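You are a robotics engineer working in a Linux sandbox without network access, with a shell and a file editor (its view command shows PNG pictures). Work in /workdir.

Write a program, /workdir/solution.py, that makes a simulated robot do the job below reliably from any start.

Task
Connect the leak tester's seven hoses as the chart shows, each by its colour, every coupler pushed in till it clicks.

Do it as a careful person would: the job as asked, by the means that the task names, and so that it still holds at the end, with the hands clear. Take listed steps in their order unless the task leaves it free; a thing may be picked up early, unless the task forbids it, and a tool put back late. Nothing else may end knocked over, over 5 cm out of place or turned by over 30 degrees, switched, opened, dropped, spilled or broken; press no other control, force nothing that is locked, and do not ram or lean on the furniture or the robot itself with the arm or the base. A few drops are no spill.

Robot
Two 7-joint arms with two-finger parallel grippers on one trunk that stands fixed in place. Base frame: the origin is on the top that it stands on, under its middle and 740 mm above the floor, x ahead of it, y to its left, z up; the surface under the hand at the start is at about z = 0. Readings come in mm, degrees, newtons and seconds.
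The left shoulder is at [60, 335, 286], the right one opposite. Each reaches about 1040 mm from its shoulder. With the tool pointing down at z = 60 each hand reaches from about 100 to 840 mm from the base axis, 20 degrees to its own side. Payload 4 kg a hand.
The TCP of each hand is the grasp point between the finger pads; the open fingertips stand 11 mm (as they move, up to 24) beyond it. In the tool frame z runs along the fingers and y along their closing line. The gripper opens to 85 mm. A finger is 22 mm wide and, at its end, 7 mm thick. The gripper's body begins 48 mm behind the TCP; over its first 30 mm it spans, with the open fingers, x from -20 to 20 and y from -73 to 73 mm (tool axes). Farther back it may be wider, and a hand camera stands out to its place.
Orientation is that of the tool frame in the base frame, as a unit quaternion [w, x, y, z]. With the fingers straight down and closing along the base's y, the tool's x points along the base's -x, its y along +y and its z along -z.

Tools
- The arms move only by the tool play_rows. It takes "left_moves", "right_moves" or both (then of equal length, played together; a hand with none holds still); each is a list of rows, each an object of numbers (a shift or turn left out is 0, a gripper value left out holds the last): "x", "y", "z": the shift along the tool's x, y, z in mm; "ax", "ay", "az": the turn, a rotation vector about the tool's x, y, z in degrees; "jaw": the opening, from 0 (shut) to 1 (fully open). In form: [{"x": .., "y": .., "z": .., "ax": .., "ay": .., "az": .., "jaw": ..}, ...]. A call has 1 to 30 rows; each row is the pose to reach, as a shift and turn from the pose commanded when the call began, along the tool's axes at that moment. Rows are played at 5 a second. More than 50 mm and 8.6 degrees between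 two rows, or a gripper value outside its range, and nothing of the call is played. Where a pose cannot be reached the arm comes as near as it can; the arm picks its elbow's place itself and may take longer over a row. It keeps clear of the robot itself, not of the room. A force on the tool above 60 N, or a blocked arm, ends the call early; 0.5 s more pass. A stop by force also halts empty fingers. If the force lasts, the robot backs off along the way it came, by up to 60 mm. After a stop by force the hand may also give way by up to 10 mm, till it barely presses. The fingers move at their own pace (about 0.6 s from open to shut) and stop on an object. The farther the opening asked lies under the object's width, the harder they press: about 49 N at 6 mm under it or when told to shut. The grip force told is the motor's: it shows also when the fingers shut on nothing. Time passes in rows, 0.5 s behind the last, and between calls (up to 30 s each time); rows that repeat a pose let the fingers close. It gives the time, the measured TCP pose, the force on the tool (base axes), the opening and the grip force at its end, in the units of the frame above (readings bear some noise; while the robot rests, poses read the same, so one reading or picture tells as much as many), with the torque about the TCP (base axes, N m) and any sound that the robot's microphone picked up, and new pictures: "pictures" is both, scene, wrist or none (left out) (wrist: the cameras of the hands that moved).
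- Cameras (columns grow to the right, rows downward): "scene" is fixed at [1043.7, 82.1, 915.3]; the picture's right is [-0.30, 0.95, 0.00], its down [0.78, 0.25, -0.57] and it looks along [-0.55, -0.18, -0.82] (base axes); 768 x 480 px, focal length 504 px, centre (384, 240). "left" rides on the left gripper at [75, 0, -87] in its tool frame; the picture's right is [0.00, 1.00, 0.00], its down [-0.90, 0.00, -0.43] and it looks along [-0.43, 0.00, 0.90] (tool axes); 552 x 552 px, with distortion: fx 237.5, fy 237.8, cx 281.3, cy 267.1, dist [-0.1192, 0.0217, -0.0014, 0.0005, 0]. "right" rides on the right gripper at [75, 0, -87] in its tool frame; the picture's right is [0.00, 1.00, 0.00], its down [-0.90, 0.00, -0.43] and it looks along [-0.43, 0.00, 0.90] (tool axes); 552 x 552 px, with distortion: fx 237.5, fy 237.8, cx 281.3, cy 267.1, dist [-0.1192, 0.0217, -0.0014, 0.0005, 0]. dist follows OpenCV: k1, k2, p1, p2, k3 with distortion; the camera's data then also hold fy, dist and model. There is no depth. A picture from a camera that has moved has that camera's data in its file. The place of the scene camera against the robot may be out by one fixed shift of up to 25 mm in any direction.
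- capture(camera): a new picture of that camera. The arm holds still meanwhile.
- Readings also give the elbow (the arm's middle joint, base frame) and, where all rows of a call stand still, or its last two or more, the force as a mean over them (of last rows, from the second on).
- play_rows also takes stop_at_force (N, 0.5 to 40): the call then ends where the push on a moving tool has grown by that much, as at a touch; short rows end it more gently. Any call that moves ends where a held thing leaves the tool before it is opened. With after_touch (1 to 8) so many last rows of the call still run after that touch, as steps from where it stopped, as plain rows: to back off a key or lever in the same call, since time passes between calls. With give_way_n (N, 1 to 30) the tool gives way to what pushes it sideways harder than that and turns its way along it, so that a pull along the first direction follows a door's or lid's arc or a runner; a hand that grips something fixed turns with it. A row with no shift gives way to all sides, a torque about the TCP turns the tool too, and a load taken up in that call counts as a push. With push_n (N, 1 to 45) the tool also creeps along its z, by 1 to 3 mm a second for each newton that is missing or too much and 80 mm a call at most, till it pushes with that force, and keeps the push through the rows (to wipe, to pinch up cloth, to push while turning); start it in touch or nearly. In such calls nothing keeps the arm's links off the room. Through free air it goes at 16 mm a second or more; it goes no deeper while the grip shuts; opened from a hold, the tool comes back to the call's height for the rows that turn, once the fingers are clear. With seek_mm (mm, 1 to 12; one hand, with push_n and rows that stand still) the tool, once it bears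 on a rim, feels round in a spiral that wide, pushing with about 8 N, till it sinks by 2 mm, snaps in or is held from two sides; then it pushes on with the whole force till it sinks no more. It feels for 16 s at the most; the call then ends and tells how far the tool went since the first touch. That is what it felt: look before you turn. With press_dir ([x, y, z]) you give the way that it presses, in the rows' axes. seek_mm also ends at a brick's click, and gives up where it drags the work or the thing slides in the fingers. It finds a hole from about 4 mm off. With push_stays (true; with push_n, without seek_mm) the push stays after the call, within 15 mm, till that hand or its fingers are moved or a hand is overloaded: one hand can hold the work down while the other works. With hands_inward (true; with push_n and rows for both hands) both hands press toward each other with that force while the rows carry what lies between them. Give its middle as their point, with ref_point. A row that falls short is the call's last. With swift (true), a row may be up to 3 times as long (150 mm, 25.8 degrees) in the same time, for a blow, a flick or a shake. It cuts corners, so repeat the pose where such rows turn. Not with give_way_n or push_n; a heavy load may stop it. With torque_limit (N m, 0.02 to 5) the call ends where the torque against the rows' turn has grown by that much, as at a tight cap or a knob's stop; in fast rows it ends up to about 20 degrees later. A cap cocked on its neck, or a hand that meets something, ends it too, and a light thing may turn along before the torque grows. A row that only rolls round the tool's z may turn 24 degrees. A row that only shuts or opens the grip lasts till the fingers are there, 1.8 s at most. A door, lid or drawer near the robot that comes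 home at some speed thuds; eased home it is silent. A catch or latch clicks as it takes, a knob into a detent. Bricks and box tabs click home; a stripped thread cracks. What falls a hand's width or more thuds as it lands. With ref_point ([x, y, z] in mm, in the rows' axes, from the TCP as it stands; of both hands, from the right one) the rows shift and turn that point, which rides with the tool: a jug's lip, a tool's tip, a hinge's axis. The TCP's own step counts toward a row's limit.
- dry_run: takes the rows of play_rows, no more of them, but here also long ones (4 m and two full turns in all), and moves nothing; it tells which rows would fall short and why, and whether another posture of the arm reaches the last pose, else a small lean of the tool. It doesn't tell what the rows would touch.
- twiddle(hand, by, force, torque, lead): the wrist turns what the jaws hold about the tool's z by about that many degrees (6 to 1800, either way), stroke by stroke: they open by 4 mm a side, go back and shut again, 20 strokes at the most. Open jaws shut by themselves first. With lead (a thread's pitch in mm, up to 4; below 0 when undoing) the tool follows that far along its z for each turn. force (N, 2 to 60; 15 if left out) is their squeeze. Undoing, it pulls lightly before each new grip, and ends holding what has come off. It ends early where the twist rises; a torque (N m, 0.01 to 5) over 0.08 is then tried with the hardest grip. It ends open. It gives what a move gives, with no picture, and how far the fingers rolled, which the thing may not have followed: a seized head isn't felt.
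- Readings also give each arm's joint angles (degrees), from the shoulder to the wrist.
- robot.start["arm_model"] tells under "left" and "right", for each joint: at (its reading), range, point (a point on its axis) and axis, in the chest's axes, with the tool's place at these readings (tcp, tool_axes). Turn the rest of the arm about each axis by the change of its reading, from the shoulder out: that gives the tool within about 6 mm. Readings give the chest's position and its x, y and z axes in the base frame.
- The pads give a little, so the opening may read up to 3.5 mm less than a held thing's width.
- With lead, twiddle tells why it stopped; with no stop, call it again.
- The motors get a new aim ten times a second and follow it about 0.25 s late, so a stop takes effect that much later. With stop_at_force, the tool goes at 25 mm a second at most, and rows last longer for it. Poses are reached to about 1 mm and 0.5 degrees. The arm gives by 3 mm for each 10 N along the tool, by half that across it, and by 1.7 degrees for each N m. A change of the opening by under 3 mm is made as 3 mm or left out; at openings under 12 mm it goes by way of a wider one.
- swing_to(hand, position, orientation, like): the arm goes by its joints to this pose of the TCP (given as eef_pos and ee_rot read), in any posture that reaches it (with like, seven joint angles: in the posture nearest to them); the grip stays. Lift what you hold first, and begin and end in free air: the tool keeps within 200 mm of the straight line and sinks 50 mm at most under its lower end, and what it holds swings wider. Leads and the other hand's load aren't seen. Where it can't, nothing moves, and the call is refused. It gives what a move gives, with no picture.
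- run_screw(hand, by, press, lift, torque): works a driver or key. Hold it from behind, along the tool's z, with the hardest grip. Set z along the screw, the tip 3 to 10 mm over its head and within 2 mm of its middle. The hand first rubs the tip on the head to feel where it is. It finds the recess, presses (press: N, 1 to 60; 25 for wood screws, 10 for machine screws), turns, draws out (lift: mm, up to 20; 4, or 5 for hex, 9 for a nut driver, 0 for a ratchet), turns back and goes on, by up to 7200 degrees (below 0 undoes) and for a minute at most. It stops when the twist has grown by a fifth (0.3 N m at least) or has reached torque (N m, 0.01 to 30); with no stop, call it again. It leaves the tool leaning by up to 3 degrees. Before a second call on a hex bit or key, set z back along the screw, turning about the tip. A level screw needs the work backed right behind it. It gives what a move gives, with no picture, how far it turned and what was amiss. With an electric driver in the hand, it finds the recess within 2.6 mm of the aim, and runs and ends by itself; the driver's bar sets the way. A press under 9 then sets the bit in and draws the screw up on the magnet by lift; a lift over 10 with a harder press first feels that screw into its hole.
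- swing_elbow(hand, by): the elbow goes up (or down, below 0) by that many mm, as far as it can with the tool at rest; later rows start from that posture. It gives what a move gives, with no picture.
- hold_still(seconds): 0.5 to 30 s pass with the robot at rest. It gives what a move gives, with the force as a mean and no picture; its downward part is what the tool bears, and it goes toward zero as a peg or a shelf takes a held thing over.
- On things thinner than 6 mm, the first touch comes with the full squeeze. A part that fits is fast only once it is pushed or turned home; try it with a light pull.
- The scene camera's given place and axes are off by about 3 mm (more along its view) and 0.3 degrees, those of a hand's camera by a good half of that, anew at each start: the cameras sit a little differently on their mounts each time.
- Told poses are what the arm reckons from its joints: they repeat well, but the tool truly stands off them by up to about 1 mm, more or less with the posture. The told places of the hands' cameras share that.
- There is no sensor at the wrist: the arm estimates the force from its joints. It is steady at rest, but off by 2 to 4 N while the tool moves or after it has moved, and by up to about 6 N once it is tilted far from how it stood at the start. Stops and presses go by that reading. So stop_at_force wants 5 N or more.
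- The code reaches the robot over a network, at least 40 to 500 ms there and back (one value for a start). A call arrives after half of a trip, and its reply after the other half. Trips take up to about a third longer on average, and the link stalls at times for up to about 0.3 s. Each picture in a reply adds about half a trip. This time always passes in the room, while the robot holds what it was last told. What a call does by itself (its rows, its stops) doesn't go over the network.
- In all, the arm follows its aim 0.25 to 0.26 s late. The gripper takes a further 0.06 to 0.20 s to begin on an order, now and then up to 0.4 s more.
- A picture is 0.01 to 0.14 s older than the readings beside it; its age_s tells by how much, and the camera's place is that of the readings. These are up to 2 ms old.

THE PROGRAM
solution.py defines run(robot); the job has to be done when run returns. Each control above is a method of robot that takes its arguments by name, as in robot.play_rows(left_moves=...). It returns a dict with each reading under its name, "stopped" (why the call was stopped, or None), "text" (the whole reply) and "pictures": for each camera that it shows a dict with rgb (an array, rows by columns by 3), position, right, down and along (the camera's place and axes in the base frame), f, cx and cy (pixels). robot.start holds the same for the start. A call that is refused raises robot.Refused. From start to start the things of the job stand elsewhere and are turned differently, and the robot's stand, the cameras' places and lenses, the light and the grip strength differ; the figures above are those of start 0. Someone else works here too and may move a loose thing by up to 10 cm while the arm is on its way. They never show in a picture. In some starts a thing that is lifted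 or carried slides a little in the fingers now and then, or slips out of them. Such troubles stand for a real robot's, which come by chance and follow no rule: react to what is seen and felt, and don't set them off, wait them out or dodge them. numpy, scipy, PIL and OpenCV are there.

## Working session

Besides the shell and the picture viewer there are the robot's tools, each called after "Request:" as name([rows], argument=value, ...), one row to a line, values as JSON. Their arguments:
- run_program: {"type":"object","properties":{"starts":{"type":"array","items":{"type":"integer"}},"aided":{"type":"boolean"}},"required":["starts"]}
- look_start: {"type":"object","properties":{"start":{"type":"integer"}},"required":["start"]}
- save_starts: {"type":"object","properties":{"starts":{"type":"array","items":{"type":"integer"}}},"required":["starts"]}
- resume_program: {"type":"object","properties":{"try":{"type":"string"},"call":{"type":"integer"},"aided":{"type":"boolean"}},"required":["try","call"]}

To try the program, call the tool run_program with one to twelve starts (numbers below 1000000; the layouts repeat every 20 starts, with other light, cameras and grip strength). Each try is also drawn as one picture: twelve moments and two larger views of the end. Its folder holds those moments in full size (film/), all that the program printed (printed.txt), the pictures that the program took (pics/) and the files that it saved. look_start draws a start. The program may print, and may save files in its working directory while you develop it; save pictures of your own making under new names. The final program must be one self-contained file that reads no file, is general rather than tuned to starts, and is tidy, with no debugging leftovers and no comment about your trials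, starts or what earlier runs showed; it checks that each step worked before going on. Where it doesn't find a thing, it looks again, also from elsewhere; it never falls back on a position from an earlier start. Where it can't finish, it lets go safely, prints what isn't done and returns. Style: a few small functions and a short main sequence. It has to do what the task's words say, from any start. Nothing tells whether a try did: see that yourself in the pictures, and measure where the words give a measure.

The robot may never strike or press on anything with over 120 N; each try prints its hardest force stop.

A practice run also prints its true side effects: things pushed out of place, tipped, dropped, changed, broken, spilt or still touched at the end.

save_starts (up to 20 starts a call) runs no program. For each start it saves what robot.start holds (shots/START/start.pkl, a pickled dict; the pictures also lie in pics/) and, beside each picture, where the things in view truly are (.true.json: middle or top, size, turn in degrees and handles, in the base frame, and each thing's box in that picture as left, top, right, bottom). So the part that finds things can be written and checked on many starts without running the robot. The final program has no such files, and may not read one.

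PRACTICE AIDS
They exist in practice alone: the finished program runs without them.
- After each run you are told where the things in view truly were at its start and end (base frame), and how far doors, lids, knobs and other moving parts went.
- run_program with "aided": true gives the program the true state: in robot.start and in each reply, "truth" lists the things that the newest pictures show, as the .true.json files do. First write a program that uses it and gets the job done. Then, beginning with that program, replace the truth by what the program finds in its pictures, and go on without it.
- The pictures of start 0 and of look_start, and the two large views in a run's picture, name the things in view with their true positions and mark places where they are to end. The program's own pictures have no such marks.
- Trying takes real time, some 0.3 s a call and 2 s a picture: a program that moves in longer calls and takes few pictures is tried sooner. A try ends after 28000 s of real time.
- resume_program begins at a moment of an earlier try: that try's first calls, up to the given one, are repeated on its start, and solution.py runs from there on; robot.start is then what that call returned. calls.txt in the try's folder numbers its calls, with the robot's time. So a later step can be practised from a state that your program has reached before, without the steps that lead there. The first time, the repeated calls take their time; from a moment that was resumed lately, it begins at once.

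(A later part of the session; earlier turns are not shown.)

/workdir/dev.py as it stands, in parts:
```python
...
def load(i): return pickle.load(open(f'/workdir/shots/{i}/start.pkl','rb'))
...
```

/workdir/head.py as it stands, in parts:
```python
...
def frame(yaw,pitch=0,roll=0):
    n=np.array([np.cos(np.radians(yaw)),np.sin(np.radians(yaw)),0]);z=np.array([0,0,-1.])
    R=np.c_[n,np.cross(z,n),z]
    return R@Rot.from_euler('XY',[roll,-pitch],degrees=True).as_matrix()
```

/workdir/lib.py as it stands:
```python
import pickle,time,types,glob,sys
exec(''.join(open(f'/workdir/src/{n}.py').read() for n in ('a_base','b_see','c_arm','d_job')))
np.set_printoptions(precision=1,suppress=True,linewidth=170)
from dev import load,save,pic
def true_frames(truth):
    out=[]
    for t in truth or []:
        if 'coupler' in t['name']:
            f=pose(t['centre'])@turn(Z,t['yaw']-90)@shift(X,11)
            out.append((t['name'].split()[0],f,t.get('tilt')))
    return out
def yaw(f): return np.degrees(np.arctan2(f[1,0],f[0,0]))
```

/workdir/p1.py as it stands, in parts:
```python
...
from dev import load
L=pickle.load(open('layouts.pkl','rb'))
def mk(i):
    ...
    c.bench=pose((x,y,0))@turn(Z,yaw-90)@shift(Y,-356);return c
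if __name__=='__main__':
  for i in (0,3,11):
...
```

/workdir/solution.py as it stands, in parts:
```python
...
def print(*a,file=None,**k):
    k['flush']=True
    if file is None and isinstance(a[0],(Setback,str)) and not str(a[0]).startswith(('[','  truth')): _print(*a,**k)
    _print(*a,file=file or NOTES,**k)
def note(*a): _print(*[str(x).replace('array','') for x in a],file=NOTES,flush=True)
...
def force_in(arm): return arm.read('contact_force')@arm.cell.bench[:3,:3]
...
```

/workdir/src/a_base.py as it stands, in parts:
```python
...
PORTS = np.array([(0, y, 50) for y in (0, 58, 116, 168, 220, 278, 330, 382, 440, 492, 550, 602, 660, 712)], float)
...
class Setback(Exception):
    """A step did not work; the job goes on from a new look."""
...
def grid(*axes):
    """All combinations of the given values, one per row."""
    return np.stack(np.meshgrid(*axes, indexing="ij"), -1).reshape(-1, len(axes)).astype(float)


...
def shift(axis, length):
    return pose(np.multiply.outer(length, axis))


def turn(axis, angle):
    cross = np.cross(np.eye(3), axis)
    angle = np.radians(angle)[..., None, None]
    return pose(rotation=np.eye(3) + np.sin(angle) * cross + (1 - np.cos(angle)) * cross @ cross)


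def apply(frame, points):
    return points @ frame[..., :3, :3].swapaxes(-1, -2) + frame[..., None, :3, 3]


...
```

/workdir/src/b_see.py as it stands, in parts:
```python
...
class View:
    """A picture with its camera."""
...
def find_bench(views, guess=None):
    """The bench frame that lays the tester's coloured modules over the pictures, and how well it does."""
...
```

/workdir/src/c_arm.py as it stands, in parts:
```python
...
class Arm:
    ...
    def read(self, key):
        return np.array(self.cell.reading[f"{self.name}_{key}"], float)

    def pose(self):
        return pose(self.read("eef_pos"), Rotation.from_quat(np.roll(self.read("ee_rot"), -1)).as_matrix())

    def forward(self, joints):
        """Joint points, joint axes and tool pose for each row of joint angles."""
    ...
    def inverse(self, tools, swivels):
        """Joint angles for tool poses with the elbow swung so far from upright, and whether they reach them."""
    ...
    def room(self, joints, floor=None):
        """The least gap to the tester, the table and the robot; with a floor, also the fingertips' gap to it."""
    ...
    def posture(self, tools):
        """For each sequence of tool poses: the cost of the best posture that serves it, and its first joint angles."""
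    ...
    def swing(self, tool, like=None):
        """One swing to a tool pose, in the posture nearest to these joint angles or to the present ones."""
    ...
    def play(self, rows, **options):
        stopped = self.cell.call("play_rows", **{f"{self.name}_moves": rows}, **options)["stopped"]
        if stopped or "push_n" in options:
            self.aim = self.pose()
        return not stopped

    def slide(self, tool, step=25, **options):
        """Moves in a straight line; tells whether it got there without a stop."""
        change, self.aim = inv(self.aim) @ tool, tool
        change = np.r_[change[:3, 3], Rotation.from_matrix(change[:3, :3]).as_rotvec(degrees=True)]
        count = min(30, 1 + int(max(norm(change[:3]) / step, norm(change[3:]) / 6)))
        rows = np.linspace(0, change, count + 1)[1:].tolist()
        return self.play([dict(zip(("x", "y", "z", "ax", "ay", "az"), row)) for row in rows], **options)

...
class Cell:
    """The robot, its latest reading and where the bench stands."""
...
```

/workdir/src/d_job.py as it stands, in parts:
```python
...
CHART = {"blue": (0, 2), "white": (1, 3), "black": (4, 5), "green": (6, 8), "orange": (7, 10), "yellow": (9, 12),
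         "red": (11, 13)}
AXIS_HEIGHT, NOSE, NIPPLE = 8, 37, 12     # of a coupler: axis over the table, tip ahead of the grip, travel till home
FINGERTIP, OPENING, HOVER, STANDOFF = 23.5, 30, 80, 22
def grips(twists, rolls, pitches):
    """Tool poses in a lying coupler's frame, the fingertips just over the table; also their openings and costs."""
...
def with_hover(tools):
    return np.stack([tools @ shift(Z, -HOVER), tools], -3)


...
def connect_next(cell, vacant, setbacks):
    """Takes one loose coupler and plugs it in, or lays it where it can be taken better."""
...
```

View /workdir/v/a.png

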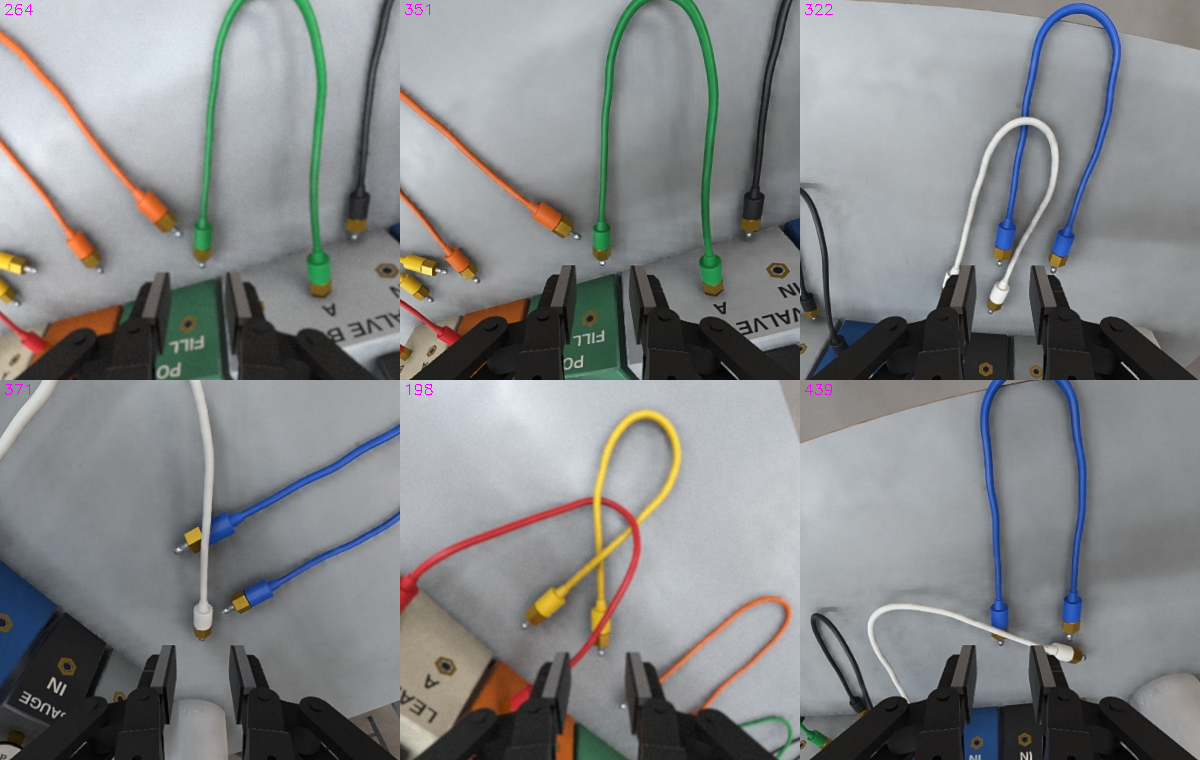

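```bash
cd /workdir; cat > src/x_exp.py <<'EOF'
exec(open('/dev/null').read()) if 0 else None
OFFS=[(0,0),(3,0),(0,3.5),(-3,-2),(0,0),(0,-4)]
def state(arm,frame,hold):
    e=inv(frame)@arm.pose()@inv(hold)
    return 'depth %.1f'%(NOSE-e[0,3]),e[1:3,3],Rotation.from_matrix(e[:3,:3]).as_rotvec(degrees=True),'F',force_in(arm),'T',(arm.read('wrist_torque')@arm.cell.bench[:3,:3]*10).round(1),[l for l in arm.cell.reading['text'].split('\n') if not l.startswith(('left_','right_','time','chest','right j','left j'))]
def plug(arm, frame, hold):
    clicks=arm.cell.clicks
    y,z=OFFS.pop(0)
    arm.swing(frame @ pose((NOSE + 6, y, z)) @ hold)
    note('start',y,z,*state(arm,frame,hold))
    t=arm.cell.reading['time']
    arm.play([{}]*2,push_n=10,seek_mm=5,press_dir=(-hold[0,:3]).tolist())
    note('seek',round(arm.cell.reading['time']-t,1),*state(arm,frame,hold))
    line=pose((arm.pose()@inv(hold))[:3,3],frame[:3,:3])
    arm.swing(line@hold)
    note('sync',*state(arm,frame,hold))
    for k in range(12):
        force=arm.read('contact_force')@frame[:3,0]
        at=(inv(line)@arm.pose()@inv(hold))[0,3]
        goal=line@shift(X,at-np.clip((52-force)/4,0,5))@hold
        ok=arm.slide(arm.aim@inv(arm.pose())@goal)
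        note('press',k,'cmd',(inv(line)@arm.aim@inv(hold))[:3,3],*state(arm,frame,hold))
        if arm.cell.clicks>clicks or not ok: break
    at=(inv(line)@arm.pose()@inv(hold))[0,3]
    arm.slide(line@shift(X,at+1)@hold)
    note('relax',*state(arm,frame,hold), sorted(k for k in arm.cell.reading if not k.startswith(('left','right'))) if len(OFFS)==5 else '')
    if arm.cell.clicks==clicks:
        arm.slide(frame @ pose((NOSE + 6, 0, 0)) @ hold,5)
        note('out',*state(arm,frame,hold))
        raise Setback('no click')
def run(robot):
    cell = Cell(robot)
    views = {name: View(picture) for name, picture in robot.start["pictures"].items()}
    cell.bench = find_bench(views.values())[0]
    cell.bench = find_bench([views["left"], views["right"]], cell.bench)[0]
    vacant, setbacks = {colour: list(ports) for colour, ports in CHART.items() if colour in('black','green','orange')}, dict.fromkeys(CHART, 0)
    for _ in range(8):
        if not vacant or not OFFS:
            break
        try:
            connect_next(cell, vacant, setbacks)
        except Setback as setback:
            print(setback)
    print("not connected:", vacant)
EOF
cat > build.sh <<'EOF'
#!/bin/bash
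cd /workdir; cat src/a_base.py src/b_see.py src/c_arm.py src/d_job.py > solution.py; for x in "$@"; do cat src/$x.py >> solution.py; done; python -m py_compile solution.py && wc -l solution.py
EOF
sed -i 1d src/x_exp.py; ./build.sh x_log x_exp
```

```text
751 solution.py
```

Request:
run_program(starts=[0,10], aided=true)

```text
start 0: the program ran to its end; ended at 232 s after 168 calls; force stops 0; side effects: none; picture: runs/011_start0/film.png
truly, at the start (base frame, mm): blue hose middle [358.0, -405.0, 4.0]; blue coupler middle [272.0, -349.0, 8.0], turned 42.0 degrees; blue coupler middle [310.0, -314.0, 8.0], turned 42.0 degrees; white hose middle [334.0, -336.0, 5.0]; white coupler middle [260.0, -265.0, 8.0], turned 32.0 degrees; white coupler middle [303.0, -239.0, 8.0], turned 30.0 degrees; black hose middle [442.0, -185.0, 4.0]; black coupler middle [356.0, -130.0, 8.0], turned 43.0 degrees; black coupler middle [393.0, -95.0, 8.0], turned 43.0 degrees; green hose middle [546.0, -88.0, 4.0]; green coupler middle [457.0, -38.0, 8.0], turned 46.0 degrees; green coupler middle [493.0, 0.0, 8.0], turned 46.0 degrees; orange hose middle [669.0, 1.0, 4.0]; orange coupler middle [567.0, -1.0, 8.0], turned 76.0 degrees; orange coupler middle [579.0, 49.0, 8.0], turned 76.0 degrees; yellow hose middle [743.0, 78.0, 6.0]
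truly, at the end (base frame, mm): blue hose middle [358.0, -405.0, 4.0]; blue coupler middle [272.0, -349.0, 8.0], turned 42.0 degrees; blue coupler middle [310.0, -314.0, 8.0], turned 42.0 degrees; white hose middle [334.0, -336.0, 5.0]; white coupler middle [260.0, -265.0, 8.0], turned 32.0 degrees; white coupler middle [303.0, -239.0, 8.0], turned 30.0 degrees; black hose middle [425.0, -151.0, 32.0]; black coupler middle [335.0, -103.0, 49.0], turned 44.0 degrees; black coupler middle [376.0, -62.0, 50.0], turned 45.0 degrees; green hose middle [497.0, -94.0, 19.0]; green coupler middle [412.0, -25.0, 50.0], turned 45.0 degrees; green coupler middle [493.0, 11.0, 8.0], turned 21.0 degrees; orange hose middle [642.0, -32.0, 3.0]; orange coupler middle [539.0, -6.0, 8.0], turned 63.0 degrees; orange coupler middle [584.0, 57.0, 9.0], turned 47.0 degrees; yellow hose middle [744.0, 78.0, 6.0]
no click
no click
no click
not connected: {'green': [8], 'orange': [7, 10]}

start 10: the program ran to its end; ended at 322 s after 193 calls; force stops 0; side effects: none; picture: runs/011_start10/film.png
truly, at the start (base frame, mm): blue hose middle [304.0, -381.0, 3.0]; blue coupler middle [203.0, -360.0, 8.0], turned 64.0 degrees; blue coupler middle [226.0, -314.0, 8.0], turned 64.0 degrees; white hose middle [375.0, -253.0, 4.0]; white coupler middle [272.0, -248.0, 8.0], turned 73.0 degrees; white coupler middle [287.0, -199.0, 8.0], turned 72.0 degrees; black hose middle [427.0, -207.0, 10.0]; black coupler middle [389.0, -116.0, 8.0], turned -150.0 degrees; black coupler middle [433.0, -114.0, 9.0], turned 168.0 degrees; green hose middle [547.0, -124.0, 4.0]; green coupler middle [473.0, -52.0, 8.0], turned 31.0 degrees; green coupler middle [518.0,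 -25.0, 8.0], turned 31.0 degrees; orange hose middle [627.0, -9.0, 3.0]; orange coupler middle [533.0, 29.0, 8.0], turned 55.0 degrees; orange coupler middle [562.0, 72.0, 8.0], turned 55.0 degrees; yellow hose middle [742.0, -22.0, 4.0]
truly, at the end (base frame, mm): blue hose middle [304.0, -381.0, 3.0]; blue coupler middle [203.0, -360.0, 8.0], turned 64.0 degrees; blue coupler middle [226.0, -314.0, 8.0], turned 64.0 degrees; white hose middle [375.0, -253.0, 4.0]; white coupler middle [272.0, -248.0, 9.0], turned 73.0 degrees; white coupler middle [287.0, -199.0, 9.0], turned 72.0 degrees; black hose middle [453.0, -201.0, 7.0]; black coupler middle [364.0, -169.0, 8.0], turned -102.0 degrees; black coupler middle [404.0, -116.0, 8.0], turned -157.0 degrees; green hose middle [568.0, -96.0, 4.0]; green coupler middle [475.0, -58.0, 9.0], turned 47.0 degrees; green coupler middle [518.0, 3.0, 8.0], turned 39.0 degrees; orange hose middle [627.0, 33.0, 19.0]; orange coupler middle [522.0, 51.0, 8.0], turned 65.0 degrees; orange coupler middle [572.0, 125.0, 49.0], turned 43.0 degrees; yellow hose middle [742.0, -22.0, 3.0]
no click
no click
no click
no click
no click
the left arm was stopped: stopped (left hand): the held thing left the tool; the commanded pose is now the measured one
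no click
not connected: {'black': [4, 5], 'green': [6, 8], 'orange': [7, 10]}
```

```bash
cd /workdir; grep -v -e loose -e hover -e '^grip' -e truth runs/011_start0/notes.txt | cut -c1-260 | head -120
```

```text
== chosen orange 10 14.2
plan True left [2.7 3.8] [ 0. -0.  5.]
[11] [15] held 2.5 3.0 -1.5 0.9 15.2
port [-3.9  3.6] 1.03
[17] held 2.5 2.75 -1.75 0.91 15.2
port [-0.4 -0.2] 0.97
start 0 0 depth -5.7 [-0.1  0.7] [ 0.  -0.1  0.1] F [-0.5  0.2 -0.5] T [-0.9 -0.6  0.4] []
seek 17.5 depth 2.5 [-0.5  1. ] [ 3.3 -0.9  0. ] F [ 7.6 -8.8 -0.3] T [ 0.9 -3.   3.4] ['the left tool went since the first touch: [-2.9, 1.3, 1.1]']
sync depth 2.8 [-0.7  0.5] [-0.  -0.3 -0.1] F [ 0.4 -2.  -2.9] T [ 1.4 -1.5  2. ] []
press 0 cmd [-5.   0.3  0.5] depth 2.8 [-0.8  0.7] [ 0.2 -0.5 -0.2] F [ 6.9 -2.  -5.5] T [ 1.3 -3.8  1.4] []
press 1 cmd [-10.    0.6   0.9] depth 3.2 [-0.6  1.1] [-0.2 -1.   0.1] F [15.5 -1.  -9. ] T [ 1.1 -5.4  2. ] []
press 2 cmd [-15.    0.7   1. ] depth 3.5 [-0.8  1.3] [ 0.2 -0.6 -0.3] F [ 23.5   0.4 -11.9] T [ 0.8 -7.3  1.9] []
press 3 cmd [-20.   1.   1.] depth 3.6 [-0.8  1.6] [ 0.3 -0.8 -0.2] F [ 26.5  -0.2 -11.7] T [ 0.3 -7.1  1.7] []
press 4 cmd [-25.    1.3   0.7] depth 3.9 [-0.5  1.7] [-0.2 -0.8  0.3] F [ 26.6  -1.8 -10.7] T [-0.2 -7.4  1.9] []
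press 5 cmd [-30.1   1.3   0.3] depth 4.0 [-0.5  1.8] [-0.1 -0.8 -0. ] F [28.  -4.2 -9.7] T [-0.7 -7.7  2.8] []
press 6 cmd [-35.1   1.4  -0. ] depth 4.1 [-0.5  1.6] [ 0.2 -0.4 -0. ] F [28.  -5.7 -7.8] T [-1.2 -7.9  3.7] []
press 7 cmd [-1.7  0.   0.8] depth 4.2 [-0.5  1.8] [ 0.2 -0.9  0.2] F [-1.  -1.4 -1.2] T [-1.  -0.6  2.1] ['stops so far: 1', 'stopped in row 1 (left hand): the arm was blocked; the commanded pose is now the measured one']
out depth -6.5 [-0.3  0.7] [ 0.1 -0.2 -0.4] F [-0.1 -0.8 -0.2] T [-1.   0.1  1.4] ['stops so far: 1']
no click
lay down 90.0 550.0 0.0 2.4
== chosen green 6 68.0
plan True left [1.2 3.7] [ 0. -0. 10.]
[45] [49] held 2.75 2.75 -1.0 0.97 15.2
port [ 1.9 -0.9] 1.15
start 3 0 depth -6.0 [ 2.8 -0.2] [-0.1 -0.   0.3] F [ 0.6 -0.1 -0.4] T [-0.2  1.4  0.6] ['stops so far: 1']
seek 3.5 depth 3.1 [0.7 1.3] [-0.8 -2.9  1.1] F [ 0.1 -0.4 -0.2] T [-1.3  1.3  0.4] ['the left tool went since the first touch: [-5.3, 3.0, 0.8]', 'stops so far: 1', 'stopped in row 2 (left hand): it sank and bears again, or is held from two sides; the command
sync depth 3.3 [ 0.5 -0.3] [-0.  -0.2  0.2] F [ 0.  -1.  -5.2] T [-2.5 -1.7  1.1] ['stops so far: 1']
press 0 cmd [-5.   0.2  1.6] depth 3.3 [-0.   0.1] [ 0.1 -1.1 -0.2] F [  8.5  -2.6 -10.3] T [-1.8 -5.1  1.6] ['stops so far: 1']
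press 1 cmd [-10.    1.    2.8] depth 4.0 [0.1 1.4] [-0.1 -0.7  0.1] F [ 16.4  -3.1 -14.7] T [-1.8 -7.6  1.6] ['stops so far: 1']
press 2 cmd [-15.    1.7   2.9] depth 4.1 [0.1 1.9] [-0.1 -0.9  0.2] F [ 21.7  -4.4 -15.9] T [-1.6 -8.4  1.5] ['stops so far: 1']
press 3 cmd [-20.    2.3   2.6] depth 4.1 [0.1 1.9] [-0.2 -0.8  0.1] F [ 22.   -5.2 -13.7] T [-2.2 -8.1  2.8] ['stops so far: 1']
press 4 cmd [-25.    3.1   2.3] depth 4.3 [0.2 1.9] [-0.  -0.8 -0.1] F [ 22.5  -6.2 -12.4] T [-2.1 -7.4  3.1] ['stops so far: 1']
press 5 cmd [-30.    3.6   2.1] depth 4.4 [0.2 1.8] [-0.1 -0.6 -0. ] F [ 22.3  -7.4 -11.4] T [-1.4 -7.4  2.8] ['stops so far: 1']
press 6 cmd [-35.1   4.3   2.1] depth 4.4 [0.1 1.9] [ 0.1 -0.9 -0.2] F [23.6 -7.8 -7.9] T [-1.9 -7.4  3.4] ['stops so far: 1']
press 7 cmd [-1.5 -0.5  0.3] depth 4.6 [0.3 1.6] [-0.2 -0.4  0.1] F [ 0.3 -2.3 -2.3] T [-0.1 -0.5  1.5] ['stops so far: 2', 'stopped in row 1 (left hand): the arm was blocked; the commanded pose is now the measured one']
relax depth 4.2 [-0.   1.2] [-0.1  0.4 -0.3] F [-2.9 -2.8 -0.9] T [-0.5  0.8  1.3] ['stops so far: 2'] 
out depth -5.7 [ 0.  -0.1] [-0.   0.2 -0.4] F [ 0.4 -0.7 -1. ] T [ 0.6  1.3 -0.3] ['stops so far: 2']
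no click
lay down 70.0 310.0 0.0 1.1
== chosen orange 10 103.3
plan True left [3.1 4. ] [ 0. -0.  5.]
[77] [81] held 3.0 3.0 -1.0 0.97 15.2
port [-0.6  0.9] 0.97
start 0 3.5 depth -5.8 [0.  3.7] [ 0.1 -0.1  0.1] F [-1.4 -1.4  0.6] T [ 1.4 -2.   1.4] ['stops so far: 2']
seek 9.5 depth 2.0 [-0.5  0. ] [-0.  -2.3 -0. ] F [ 0.5 -1.2 -0.5] T [-0.2  1.3  0.8] ['the left tool went since the first touch: [-3.2, 2.3, -4.7]', 'stops so far: 2', 'stopped in row 2 (left hand): it sank and bears again, or is held from two sides; the comm
sync depth 2.0 [-0.4 -1.5] [-0.1 -0.2 -0. ] F [-0.1 -1.  -2.7] T [-0.1  0.1  0.9] ['stops so far: 2']
press 0 cmd [-5.  -0.1  1.6] depth 2.1 [-0.8 -0.6] [ 0.2 -0.9 -0.2] F [ 8.6  0.4 -8. ] T [ 0.  -2.7  0.3] ['stops so far: 2']
press 1 cmd [-10.    0.2   2.3] depth 4.7 [-0.8  0.5] [ 0.1 -0.6 -0.2] F [15.1  1.1 -9.8] T [ 0.7 -2.7 -0.2] ['stops so far: 2']
press 2 cmd [-15.    0.4   2. ] depth 4.9 [-0.9  1.2] [ 0.2 -0.5 -0. ] F [ 21.6   1.8 -11.5] T [ 0.7 -4.7 -1.1] ['stops so far: 2']
press 3 cmd [-20.    0.8   1.1] depth 5.0 [-0.9  1.5] [-0.2 -0.7 -0. ] F [ 26.3   2.3 -10.6] T [ 0.6 -5.2 -1.9] ['stops so far: 2']
press 4 cmd [-25.1   1.2  -0.1] depth 5.1 [-0.9  1.7] [ 0.2 -0.9 -0. ] F [27.9 -1.5 -9.2] T [ 0.3 -5.2 -0.3] ['stops so far: 2']
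press 5 cmd [-30.2   1.5  -1.4] depth 5.5 [-0.9  1.5] [ 0.2 -0.5 -0.2] F [29.4 -4.2 -4.9] T [ 0.3 -3.3  0.1] ['stops so far: 2']
press 6 cmd [-35.3   1.8  -2.5] depth 6.1 [-0.2  1.2] [-0.1 -0.4  0.3] F [30.5 -5.1 -2.6] T [-0.2 -4.3  2.6] ['stops so far: 2']
press 7 cmd [-40.4   1.5  -3.2] depth 6.2 [-0.4  1.5] [ 0.2 -0.9 -0.2] F [30.9 -7.  -2. ] T [-1.5 -4.6  2.8] ['stops so far: 2']
press 8 cmd [-4.2  0.1  1.4] depth 6.2 [-0.4  1.5] [-0.  -0.9 -0.1] F [ 0.6 -1.1 -0.5] T [-0.9  1.2  1. ] ['stops so far: 3', 'stopped in row 1 (left hand): the arm was blocked; the commanded pose is now the measured one']
relax depth 6.1 [-0.4  0.9] [ 0.4  0.  -0.2] F [-2.  -1.9  2.7] T [0.5 2.6 0.9] ['stops so far: 3'] 
out depth 6.1 [-0.3 -0.2] [0.1 1.9 0.2] F [-18.8  -4.2   7.1] T [-0.4  5.3  2.2] ['stops so far: 3']
no click
lay down 90.0 510.0 0.0 0.9
== chosen black 5 146.5
plan True left [1.2 3.7] [ 0. -0. 10.]
[110] [114] held 3.25 2.75 -1.0 0.9 15.6
port [ 1.4 -0.6] 1.13
start -3 -2 depth -5.6 [-3.5 -1.8] [-0.   0.1  0.1] F [ 0.6 -0.4  0.9] T [-2.   1.1  0.2] ['stops so far: 3']
seek 7.1 depth 2.7 [-0.1 -1.9] [ 0.5 -1.  -0.2] F [ 0.5 -0.2 -0.4] T [-1.1 -0.8  0.9] ['the left tool went since the first touch: [-2.3, 2.7, -0.9]', 'stops so far: 3', 'stopped in row 2 (left hand): it sank and bears again, or is held from two sides; the comm
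sync depth 2.9 [-0.2 -2.5] [-0.1 -0.2 -0. ] F [ 0.7 -0.7 -1.9] T [-0.6 -1.6  1.5] ['stops so far: 3']
press 0 cmd [-5.   0.   0.6] depth 2.8 [-0.1 -2.1] [ 0.1 -0.8 -0.1] F [ 7.9 -0.6 -5.2] T [-1.5 -4.   2.2] ['stops so far: 3']
press 1 cmd [-10.   -0.1   0.9] depth 3.8 [-0.1 -2. ] [ 0.2 -1.  -0. ] F [16.2 -1.2 -8.6] T [-1.2 -6.3  2. ] ['stops so far: 3']
press 2 cmd [-15.   -0.1   1. ] depth 8.6 [-0.1 -1.2] [-0.3  0.1  0.2] F [15.6 -0.7 -8.5] T [-1.4 -6.9  1.8] ['heard: snap', 'stops so far: 3']
relax depth 8.6 [-0.3 -1.2] [-0.2  0.1 -0.2] F [-2.5 -0.2 -0.4] T [-1.8 -1.4  1.3] ['stops so far: 3'] 
== chosen black 4 174.2
plan True left [1.4 3.6] [ 0. -0. 10.]
[132] [136] held 3.0 2.75 -1.5 0.82 15.6
port [-0.2 -0.1] 1.17
start 0 0 depth -6.1 [-0.   0.3] [ 0.  -0.2 -0. ] F [-0.6 -0.3  0.2] T [ 0.2 -1.1  0.7] ['stops so far: 3']
seek 9.7 depth 2.6 [ 0.2 -1.7] [ 1.  -1.6  0.2] F [ 0.3 -0.4 -0.6] T [ 0.  -0.6  1.2] ['the left tool went since the first touch: [-2.6, 2.7, -1.8]', 'stops so far: 3', 'stopped in row 2 (left hand): it sank and bears again, or is held from two sides; the comm
sync depth 2.5 [ 0.3 -2.6] [-0.   0.   0.2] F [-0.9 -0.8 -2.1] T [-0.8 -2.6  1.1] ['stops so far: 3']
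press 0 cmd [-5.   0.   0.9] depth 2.8 [-0.1 -1.8] [ 0.  -1.1 -0.1] F [ 7.3 -1.6 -6.3] T [-1.6 -5.   1.3] ['stops so far: 3']
press 1 cmd [-10.    0.3   1.1] depth 3.9 [-0.  -1.6] [-0.2 -0.8  0.1] F [14.7 -3.  -9.1] T [-0.9 -7.9  1.7] ['stops so far: 3']
press 2 cmd [-15.    0.6   1.2] depth 7.5 [-0.  -1.3] [-0.2 -0.2 -0. ] F [ 16.6  -3.8 -10. ] T [-1.4 -8.4  2.7] ['heard: snap', 'stops so far: 3']
relax depth 7.5 [ 0.1 -1.5] [0.2 0.3 0. ] F [-3.7 -0.8  0.2] T [-0.5 -2.4  1.1] ['stops so far: 3'] 
== chosen green 6 205.7
plan True left [1.2 3.7] [ 0. -0. 10.]
[154] [158] held 3.0 3.0 -0.75 0.97 15.2
port [-0.6 -0. ] 1.15
start 0 -4 depth -5.7 [-0.4 -3.6] [0.  0.  0.1] F [0.9 0.1 0.6] T [-1.8  0.6  0.3] ['stops so far: 3']
seek 6.4 depth 3.2 [ 0.1 -1.6] [-0.2 -1.7  0.4] F [ 1.5 -0.1 -0.2] T [-1.6  2.3 -0.3] ['the left tool went since the first touch: [-3.4, 3.7, 0.4]', 'stops so far: 3', 'stopped in row 2 (left hand): it sank and bears again, or is held from two sides; the comma
sync depth 3.5 [-0.2 -2.6] [ 0.  -0.1  0.1] F [ 1.6 -1.6 -3.2] T [-1.5  0.3  0.1] ['stops so far: 3']
press 0 cmd [-5.   0.3  1. ] depth 3.3 [ 0.  -1.8] [ 0. -1. -0.] F [ 9.3 -2.  -7.6] T [-0.7 -3.1 -0.7] ['stops so far: 3']
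press 1 cmd [-10.    0.4   1.4] depth 4.6 [ 0.1 -1.8] [-0.3 -0.9  0. ] F [ 16.5  -2.9 -11.8] T [-0.5 -5.4 -0.3] ['stops so far: 3']
press 2 cmd [-15.    0.4   1.8] depth 5.9 [ 0.1 -0.5] [-0.1 -0.6  0.2] F [ 22.   -1.8 -11.7] T [-1.  -4.7 -0.6] ['stops so far: 3']
press 3 cmd [-20.    0.5   1. ] depth 9.6 [-0.1 -0.6] [ 0.2 -0.3 -0.1] F [ 23.7  -2.9 -11.1] T [-1.8 -5.2  0.4] ['heard: snap', 'stops so far: 3']
relax depth 9.6 [-0.  -0.8] [-0.1  0.2  0.1] F [-2.  -1.6  0.7] T [-0.8  2.2 -0.4] ['stops so far: 3'] 
not connected: {'green': [8], 'orange': [7, 10]}
```

```bash
cd /workdir; grep -v -e loose -e hover -e '^grip' -e truth runs/011_start10/notes.txt | sed "s/'stops so far: [0-9]*'//; s/the left tool went since the first touch//" | cut -c1-190 | grep -v -e '^start' -e 'press [135]' | head -90
```

```text
== chosen orange 10 15.1
plan True left [1.6 3.8] [ 0. -0. 10.]
[11] [15] held -1.25 -1.5 -1.0 0.93 15.7
port [5.  2.8] 1.03
seek 17.8 depth 5.9 [-1.  -1.9] [ 0.3 -0.4  0. ] F [  6.5 -11.7   8. ] T [4.6 0.9 3.7] [': [-1.4, 1.6, -1.7]']
sync depth 5.8 [-0.9 -2.2] [-0.2  0.1  0.3] F [ 0.7 -3.7 -0.4] T [ 6.4 -0.7  0.1] []
press 0 cmd [-5.  -0.   0.3] depth 5.8 [-1.5 -1.6] [ 0.3 -1.  -0.4] F [ 9.5 -2.1 -3.8] T [ 6.2 -3.2  0. ] []
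press 2 cmd [-15.    0.8  -0.4] depth 8.5 [-1.1 -1.6] [-0.2 -0.7 -0.1] F [20.7 -1.2 -6. ] T [ 7.1 -4.8 -0.1] []
press 4 cmd [-25.    1.   -0.6] depth 8.6 [-1.1 -1.6] [ 0.2 -0.7  0. ] F [26.6 -2.1 -6.4] T [ 5.2 -5.1  0.1] []
press 6 cmd [-35.1   1.2  -0.6] depth 8.7 [-1.  -1.7] [ 0.1 -0.4  0. ] F [27.6 -5.4 -4.1] T [ 4.3 -5.3  1.8] []
press 7 cmd [-3.  -0.   0.6] depth 8.8 [-1.  -1.4] [-0.  -1.   0.1] F [ 1.3 -2.1  0.1] T [ 4.5  0.5 -0.8] [, 'stopped in row 1 (left hand): the arm was blocked; the commanded pose is now the
out depth 8.9 [-1.  -3.2] [-0.5  2.1  0.4] F [-25.6  -6.1   3.4] T [1.6 2.9 1.7] []
no click
lay down 70.0 550.0 -30.0 2.1
== chosen green 6 69.6
plan True left [1.5 3.8] [ 0. -0. 10.]
[43] [47] held -1.5 -1.5 -1.0 0.96 15.7
port [ 0.5 -0.9] 1.17
seek 10.7 depth 5.1 [ 1.3 -2.7] [ 0.4 -2.7  1.5] F [ 1.3 -1.7 -2.8] T [ 4.4 -1.4  0.4] [': [-3.8, 2.1, -3.0]', , 'stopped in row 2 (left hand): it sank and bears again, or is held from two s
sync depth 5.2 [ 0.2 -4.3] [-0.1  0.1  0.2] F [-1.3 -3.7 -3. ] T [ 3.  -3.9  1.3] []
press 0 cmd [-5.   1.1  1.6] depth 4.9 [-0.1 -3.4] [-0.1 -1.2 -0. ] F [ 7.8 -5.  -9.2] T [ 2.  -6.1  3.8] []
press 2 cmd [-15.    3.6   1.7] depth 8.4 [-0.  -0.8] [-0.2 -0.6 -0. ] F [20.4 -8.1 -8.1] T [ 1.6 -5.8  3.8] []
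press 4 cmd [-25.2   6.2  -1.9] depth 8.6 [ 0.2 -0.5] [ 0.  -0.9  0.3] F [ 26.9 -10.7  -4. ] T [ 0.1 -2.2  5.2] []
press 6 cmd [-35.4   8.5  -5.2] depth 8.8 [ 0.1 -0.6] [-0.1 -1.  -0.3] F [ 27.4 -14.6   2.3] T [ 0.5 -3.   5.8] []
press 7 cmd [-3.8 -1.   1.3] depth 8.9 [ 0.3 -1.3] [-0.1 -0.5  0.3] F [ 0.5 -1.9 -1.2] T [ 2.5 -0.1  1. ] [, 'stopped in row 1 (left hand): the arm was blocked; the commanded pose is now the
relax depth 9.2 [ 0.1 -1.8] [ 0.1  0.3 -0.1] F [-1.9 -3.3  2.4] T [1.1 0.9 1.2] [] 
out depth 9.0 [-0.1 -3.2] [ 0.2  2.3 -0. ] F [-24.5  -3.1   4.2] T [4.2 3.9 3. ] []
no click
lay down 90.0 310.0 0.0 2.3
== chosen orange 10 114.1
plan True left [1.6 4.1] [ 0. -0. 10.]
[75] [79] held -1.5 -1.25 -0.75 0.87 15.1
port [-0.6  0.1] 1.05
seek 17.6 depth 4.8 [ 0.1 -2.1] [ 3.4 -1.2  0.5] F [ 6.4 -3.  -6.1] T [ 1.6 -7.4  0.7] [': [-3.2, 2.2, -5.5]', ]
sync depth 5.0 [-0.4 -3. ] [ 0.1 -0.1  0. ] F [-0.8 -0.8 -1.5] T [ 3.1 -4.5  0.5] []
press 0 cmd [-5.   0.5  0.9] depth 5.0 [-0.5 -2.4] [ 0.1 -0.9 -0.1] F [ 6.8 -1.1 -5. ] T [ 3.2 -7.1  0.3] []
press 2 cmd [-15.    1.3   1.8] depth 7.5 [-0.4 -1.3] [ 0.  -0.8  0.1] F [19.6  0.2 -8.5] T [ 2.2 -9.4  0.7] []
press 4 cmd [-25.1   2.5   0.1] depth 7.8 [-0.4 -0.4] [ 0.3 -0.8 -0.2] F [25.9 -1.  -5.2] T [ 1.2 -8.1  1.1] []
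press 6 cmd [-35.3   3.   -2.4] depth 8.1 [-0.2 -0.5] [ 0.2 -0.7  0. ] F [28.1 -4.8  0.5] T [ 0.6 -7.6  2. ] []
press 7 cmd [-3.6 -0.2  1.8] depth 8.3 [-0.1 -0.3] [ 0.2 -0.7  0. ] F [ 0.6 -0.4  1.2] T [ 2.1 -1.3  0.6] [, 'stopped in row 1 (left hand): the arm was blocked; the commanded pose is now the
relax depth 8.4 [-0.2 -0.9] [0.  0.4 0.3] F [-2.  -1.1  4.8] T [0.6 1.9 0.6] [] 
out depth 8.4 [ 0.  -2.3] [-0.2  2.3  0.6] F [-23.5  -4.5   5.1] T [1.6 4.6 2.5] []
no click
lay down 70.0 510.0 -30.0 2.3
== chosen black 4 168.8
plan True left [1.7 4.2] [ 0. -0. 10.]
[108] [112] held -1.5 -1.5 -1.5 0.91 15.7
port [0.1 0. ] 1.19
seek 16.1 depth 6.3 [-0.2 -3. ] [ 3.1 -2.4 -0.3] F [ 1.7 -1.4 -0.4] T [3.7 0.1 1.1] [': [-3.5, 2.8, -2.5]', , 'stopped in row 2 (left hand): it sank and bears again, or is held from two side
sync depth 6.6 [-0.5 -4.2] [-0.  -0.2  0. ] F [-0.6 -1.3 -3.1] T [ 5.  -3.6  1.3] []
press 0 cmd [-5.   0.3  1.2] depth 6.2 [-0.4 -3.6] [-0.2 -1.1  0.1] F [ 9.5 -2.5 -8.9] T [ 3.1 -5.8  1.8] []
press 2 cmd [-15.    0.8   2. ] depth 8.3 [-0.5 -1.5] [-0.1 -0.8  0.1] F [ 23.   -4.2 -11.7] T [ 3.6 -8.7  2.2] []
press 4 cmd [-25.1   1.3  -0.1] depth 8.4 [-0.4 -1.4] [-0.1 -1.  -0.1] F [24.8 -3.3 -7.4] T [ 3.7 -6.   0.3] []
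press 6 cmd [-35.3   1.7  -2.4] depth 8.6 [-0.4 -1.7] [-0.2 -0.5  0.1] F [26.7 -1.8 -1.8] T [ 3.9 -2.5  0.7] []
press 7 cmd [-2.3 -0.3  1.5] depth 8.6 [-0.5 -1.5] [-0.1 -0.8 -0.1] F [ 0.8 -0.1 -2.3] T [2.3 0.1 0.7] [, 'stopped in row 1 (left hand): the arm was blocked; the commanded pose is now the me
relax depth 8.8 [-0.5 -2.1] [-0.2  0.1 -0.1] F [-2.3 -0.4 -0.3] T [2.9 1.5 0.1] [] 
out depth 8.3 [-0.8 -2.9] [-0.1  2.  -0.2] F [-21.8   0.3   0.5] T [ 3.5  1.2 -0.9] []
no click
lay down 90.0 200.0 30.0 2.1
== chosen orange 10 221.8
plan True left [1.4 4.2] [ 0. -0. 10.]
[140] [144] held -1.5 -1.0 -1.75 0.89 15.7
port [-0.7 -0.7] 1.02
seek 17.6 depth 4.9 [ 0.3 -0.6] [ 3.4 -1.1 -0.1] F [ 6.9 -7.1  2.2] T [ 4.6 -2.1  2.7] [': [-2.9, 1.6, -0.4]', ]
sync depth 5.2 [ 0.5 -0.9] [ 0.3 -0.2  0. ] F [ 0.1 -2.1 -2. ] T [ 4.8 -2.1  0.2] []
press 0 cmd [-5.  -0.2  0.3] depth 5.2 [ 0.4 -0.5] [ 0.1 -0.7 -0.1] F [ 6.9 -0.4 -4.7] T [ 4.8 -5.4 -1.1] []
press 2 cmd [-15.   -0.    0.3] depth 6.8 [ 0.1 -0.4] [ 0.2 -0.7 -0.2] F [20.6 -0.1 -9.4] T [ 5.3 -7.6 -0.3] []
press 4 cmd [-25.    0.3   0.2] depth 7.0 [ 0.5 -0.2] [-0.1 -0.5  0.3] F [25.1 -1.2 -8.3] T [ 4.8 -7.1 -0.2] []
press 6 cmd [-35.1   0.3  -0.1] depth 7.1 [ 0.1 -0.3] [-0.  -0.4 -0.3] F [27.3 -3.7 -3.8] T [ 3.8 -6.8  1.3] []
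press 7 cmd [-2.3  0.3  0.8] depth 7.2 [0.6 0.2] [ 0.2 -0.9  0.3] F [ 1.7 -0.7 -0.5] T [1.6 0.2 0.9] [, 'stopped in row 1 (left hand): the arm was blocked; the commanded pose is now the meas
relax depth 7.1 [ 0.5 -0.7] [ 0.2  0.1 -0.1] F [-2.  -1.4  1.2] T [0.8 0.4 1.1] [] 
out depth 7.0 [ 0.7 -1.9] [-0.1  2.   0.3] F [-21.1  -3.7   5.1] T [1.  4.9 2.1] []
no click
lay down 90.0 470.0 -30.0 2.5
the left arm was stopped: stopped (left hand): the held thing left the tool; the commanded pose is now the measured one
== chosen green 6 272.7
plan True left [2.1 3.7] [ 0. -0.  5.]
[170] [174] held -1.25 -1.5 -0.25 0.95 15.1
port [0.9 0.8] 1.17
seek 17.6 depth 5.8 [0.6 2.3] [ 2.7 -1.5  1.4] F [ 8.6 -4.7 -8.9] T [ 1.7 -3.8  1.4] [': [-1.8, 1.7, 4.7]', ]
sync depth 5.7 [-0.2  1.3] [-0.   0.   0.3] F [ 3.7 -2.9 -4.4] T [4.8 1.6 0.7] []
press 0 cmd [-5.   0.8  1. ] depth 5.7 [-0.5  1.9] [-0.3 -1.2 -0.2] F [12.7 -4.6 -9. ] T [ 3.7 -1.2  1.2] []
press 2 cmd [-15.    2.8   1.5] depth 6.6 [-0.1  4.3] [ 0.1 -0.8  0.2] F [ 27.3  -6.5 -11.8] T [ 3.3 -6.5  2.3] []
press 4 cmd [-25.2   4.3  -2.6] depth 8.2 [-0.1  5.1] [-0.3 -0.6  0.1] F [30.3 -8.6 -2.6] T [ 3.7 -0.8  1.7] []
press 6 cmd [-35.6   5.9  -7.6] depth 8.4 [-0.2  5.1] [ 0.  -0.7 -0.2] F [ 31.2 -10.3   5.9] T [1.9 2.3 3.4] []
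press 7 cmd [-5.6 -0.7 -0.8] depth 11.4 [-0.1  1.5] [-0.  -0.6  0.1] F [ 4.  -2.5 -0.9] T [5.5 3.8 1.9] [, 'stopped in row 1 (left hand): the arm was blocked; the commanded pose is now the m
relax depth 11.4 [-0.1  1.1] [-0.2  0.1  0. ] F [ 3.5 -4.4 -3.2] T [5.5 2.8 1.8] [] 
out depth -6.3 [0.7 0.6] [ 0.  -0.1  0. ] F [ 1.6 -0.8  0.6] T [ 1.6  2.4 -0.1] []
no click
lay down 90.0 350.0 0.0 0.4
```

```bash
cd /workdir; cat p1.py; cat > q1.py <<'EOF'
from lib import *
L=pickle.load(open('layouts.pkl','rb'))
class R:
    def __init__(s,i): s.start=load(i)
def mk(i):
    c=Cell(R(i));v={n:View(p) for n,p in c.reading['pictures'].items()}
    c.bench=find_bench(v.values())[0];c.bench=find_bench([v['left'],v['right']],c.bench)[0];return c
LIM=np.array([39,39,39,39,9,9,9])*1000.
def cap(arm,j,pt,d):
    P,A,T=arm.forward(j)
    lever=np.abs((np.cross(A,pt[:,None]-P)@d))
    return (LIM/lever.clip(1)).min(1)
if __name__=='__main__':
  for i in map(int,sys.argv[1:]):
    c=mk(i);print('layout',i,[apply(inv(c.bench),a.shoulder[None])[0] for a in c.arms])
    for port in (0,2,4,6,8,9,10,11,12,13):
        out=[]
        for arm in c.arms:
            G=grid((0,5,10,15,20,30,40,50),range(-50,51,10),range(-90,91,10))
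            holds=np.array([grips([0],[0],[p])[0][0] for p in (0,5,10,15,20,30,40,50)])[np.repeat(np.arange(8),11*19)]
            res=[]
            ok=True
            for off in ((NOSE+STANDOFF,0,35),(NOSE-NIPPLE,0,0)):
                f=c.bench@pose(PORTS[port]+off)
                j,r=arm.inverse(f@turn(X,G[:,1])@holds,G[:,2]);ok=ok&r&(arm.room(j)>5)&(j[:,5]>15)&(j[:,3]>15)
            cp=cap(arm,j,np.tile(f[:3,3],(len(j),1)),c.bench[:3,0])*ok
            # pickable at d 60..110 near port
            pk=np.zeros(8,bool)
            hs=holds[::11*19]
            for k in range(8):
                fr=c.bench@pose(grid((70,100),PORTS[port,1]+np.array([-40,0]),[8]))
                pk[k]=np.isfinite(arm.posture(with_hover(fr@hs[k]))[0]).any()
            pick=pk[np.repeat(np.arange(8),11*19)]
            for m in (pick&(np.abs(G[:,2])<=60)&(np.abs(G[:,1])<=30),pick,pick|True):
                b=(cp*m).argmax();res.append('%3.0f %-16s'%((cp*m)[b],G[b].astype(int) if (cp*m)[b] else ''))
            out.append(''.join(res))
        print(port,' | '.join(out))
EOF
python q1.py 0 10 11
```

```text
import pickle,time,types
exec(open('src/a_base.py').read()+open('src/c_arm.py').read())
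from dev import load
L=pickle.load(open('layouts.pkl','rb'))
def mk(i):
    c=Cell(types.SimpleNamespace(start=load(i)));x,y,yaw=L[i]
    c.bench=pose((x,y,0))@turn(Z,yaw-90)@shift(Y,-356);return c
if __name__=='__main__':
  for i in (0,3,11):
    c=mk(i)
    for a in c.arms:
        q=a.read('joint angles');print(i,a.name,a.axes[0],q,a.room(q[None]),a.room(q[None],70),apply(inv(c.bench),a.shoulder[None]))
        for j1 in (-20,20):
            p=np.array([j1,-5,0,72,0,100,0.]);print('  park',j1,a.forward(p[None])[2][0,:3,3],a.room(p[None]))
        rolls=np.arange(-40,41,5.)
        for pitch in (10,):
            t=time.time();out=[]
            for P in PORTS:
                T=(c.bench@pose(P)@shift(X,np.array([55,25.])))[None]@(leaning(0,rolls,pitch)@shift(Z,-18))[:,None]
                cost,q=a.posture(T);cost=cost+(rolls/25)**2;k=cost.argmin();out.append('%.1f(%d)'%(cost[k],rolls[k]))
            print('  ',pitch,*out,round(time.time()-t,1))
layout 0 [array([-486.7,  331.6,  285.7]), array([ -16.8, -131.9,  285.7])]
0   0                   0                  41 [  5 -10 -40]    |  64 [30  0 30]       64 [30  0 30]       68 [50 10 50]      
2  39 [  5   0 -40]    39 [  5   0 -40]    39 [  5   0 -40]    | 103 [20 10 30]      103 [20 10 30]      103 [20 10 30]      
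4  39 [ 10  10 -40]    39 [ 10  10 -40]    39 [ 10  10 -40]    |  99 [20 30 20]       99 [20 30 20]       99 [20 30 20]      
6  39 [ 10  20 -40]    39 [ 10  20 -40]    39 [ 10  20 -40]    |  84 [15 20 30]       84 [15 20 30]       84 [15 20 30]      
8  40 [ 10 -10  40]    40 [ 10 -10  40]    40 [ 10 -10  40]    |  68 [ 5 20 20]       68 [ 5 20 20]       68 [ 5 20 20]      
9  40 [ 5  0 40]       40 [ 5  0 40]       40 [ 5  0 40]       |  63 [ 5 20  0]       63 [ 5 20  0]       63 [ 5 20  0]      
10  41 [ 5 10 50]       41 [ 5 10 50]       41 [ 5 10 50]       |  57 [10 30 20]       57 [10 30 20]       57 [10 30 20]      
11  40 [ 5  0 30]       40 [ 5  0 30]       40 [ 5  0 30]       |  53 [10 30 10]       53 [10 30 10]       53 [10 30 10]      
12  41 [ 5 10 40]       41 [ 5 10 40]       41 [ 5 10 40]       |   0                   0                  49 [10 30  0]      
13   0                   0                  38 [ 5 10 30]       |   0                   0                  46 [10 40 10]      
layout 10 [array([-482.9,  333.4,  285.9]), array([ -16.3, -133.4,  285.9])]
0  42 [  5 -10 -40]    42 [  5 -10 -40]    42 [  5 -10 -40]    |  64 [30  0 30]       64 [30  0 30]       68 [50 10 50]      
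2  41 [  5 -10 -50]    41 [  5 -10 -50]    41 [  5 -10 -50]    | 103 [20 10 30]      103 [20 10 30]      103 [20 10 30]      
4  40 [ 10  10 -40]    40 [ 10 -40  20]    40 [ 10 -40  20]    |  99 [20 30 20]       99 [20 30 20]       99 [20 30 20]      
6  40 [  5  20 -30]    40 [  5  20 -30]    40 [  5  20 -30]    |  84 [15 20 30]       84 [15 20 30]       84 [15 20 30]      
8  40 [  5 -20  20]    40 [ 10  40 -20]    40 [ 10  40 -20]    |  68 [ 5 20 20]       68 [ 5 20 20]       68 [ 5 20 20]      
9  40 [ 5  0 40]       40 [ 5  0 40]       40 [ 5  0 40]       |  62 [ 5 20  0]       62 [ 5 20  0]       62 [ 5 20  0]      
10  41 [ 5 10 50]       41 [ 5 10 50]       41 [ 5 10 50]       |  57 [10 30 20]       57 [10 30 20]       57 [10 30 20]      
11  40 [ 5  0 30]       40 [ 5  0 30]       40 [ 5  0 30]       |  53 [10 30 10]       53 [10 30 10]       53 [10 30 10]      
12  41 [ 5 10 40]       41 [ 5 10 40]       41 [ 5 10 40]       |   0                   0                  49 [10 30  0]      
13  39 [ 5 10 30]       39 [ 5 10 30]       39 [ 5 10 30]       |   0                   0                  46 [10 40 10]      
layout 11 [array([-437.5,  782.9,  285.8]), array([-434.9,  122.9,  285.8])]
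0   0                   0                   0                  |  41 [  5 -10 -50]    41 [  5 -10 -50]    41 [  5 -10 -50]   
2   0                   0                   0                  |  40 [  5 -10  40]    40 [  5 -10  40]    41 [20  0 90]      
4   0                   0                  45 [ 10 -50 -90]    |  41 [ 5  0 40]       41 [ 5  0 40]       41 [ 5  0 40]      
6   0                   0                  45 [  5 -20 -40]    |  42 [ 5  0 30]       42 [ 5  0 30]       42 [ 5  0 30]      
8  43 [  5 -20 -50]    43 [  5 -20 -50]    44 [ 30 -20 -90]    |  40 [ 5  0 20]       41 [ 10  50 -10]    41 [ 10  50 -10]   
9  45 [  5 -20 -50]    45 [  5 -20 -50]    45 [  5 -20 -50]    |  42 [ 5 10 30]       42 [ 5 10 30]       42 [ 5 10 30]      
10  42 [  5 -10 -40]    42 [  5 -10 -40]    44 [ 30 -10 -80]    |   0                   0                  39 [ 5 10 20]      
11  42 [  5 -20 -60]    42 [  5 -20 -60]    44 [ 30   0 -70]    |   0                   0                  34 [ 5 10  0]      
12  41 [  5   0 -40]    41 [  5   0 -40]    45 [ 30 -50  30]    |   0                   0                  32 [ 5 20  0]      
13  43 [ 30  10 -60]    44 [ 30 -50  20]    44 [ 30 -50  20]    |   0                   0                   0                 
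```

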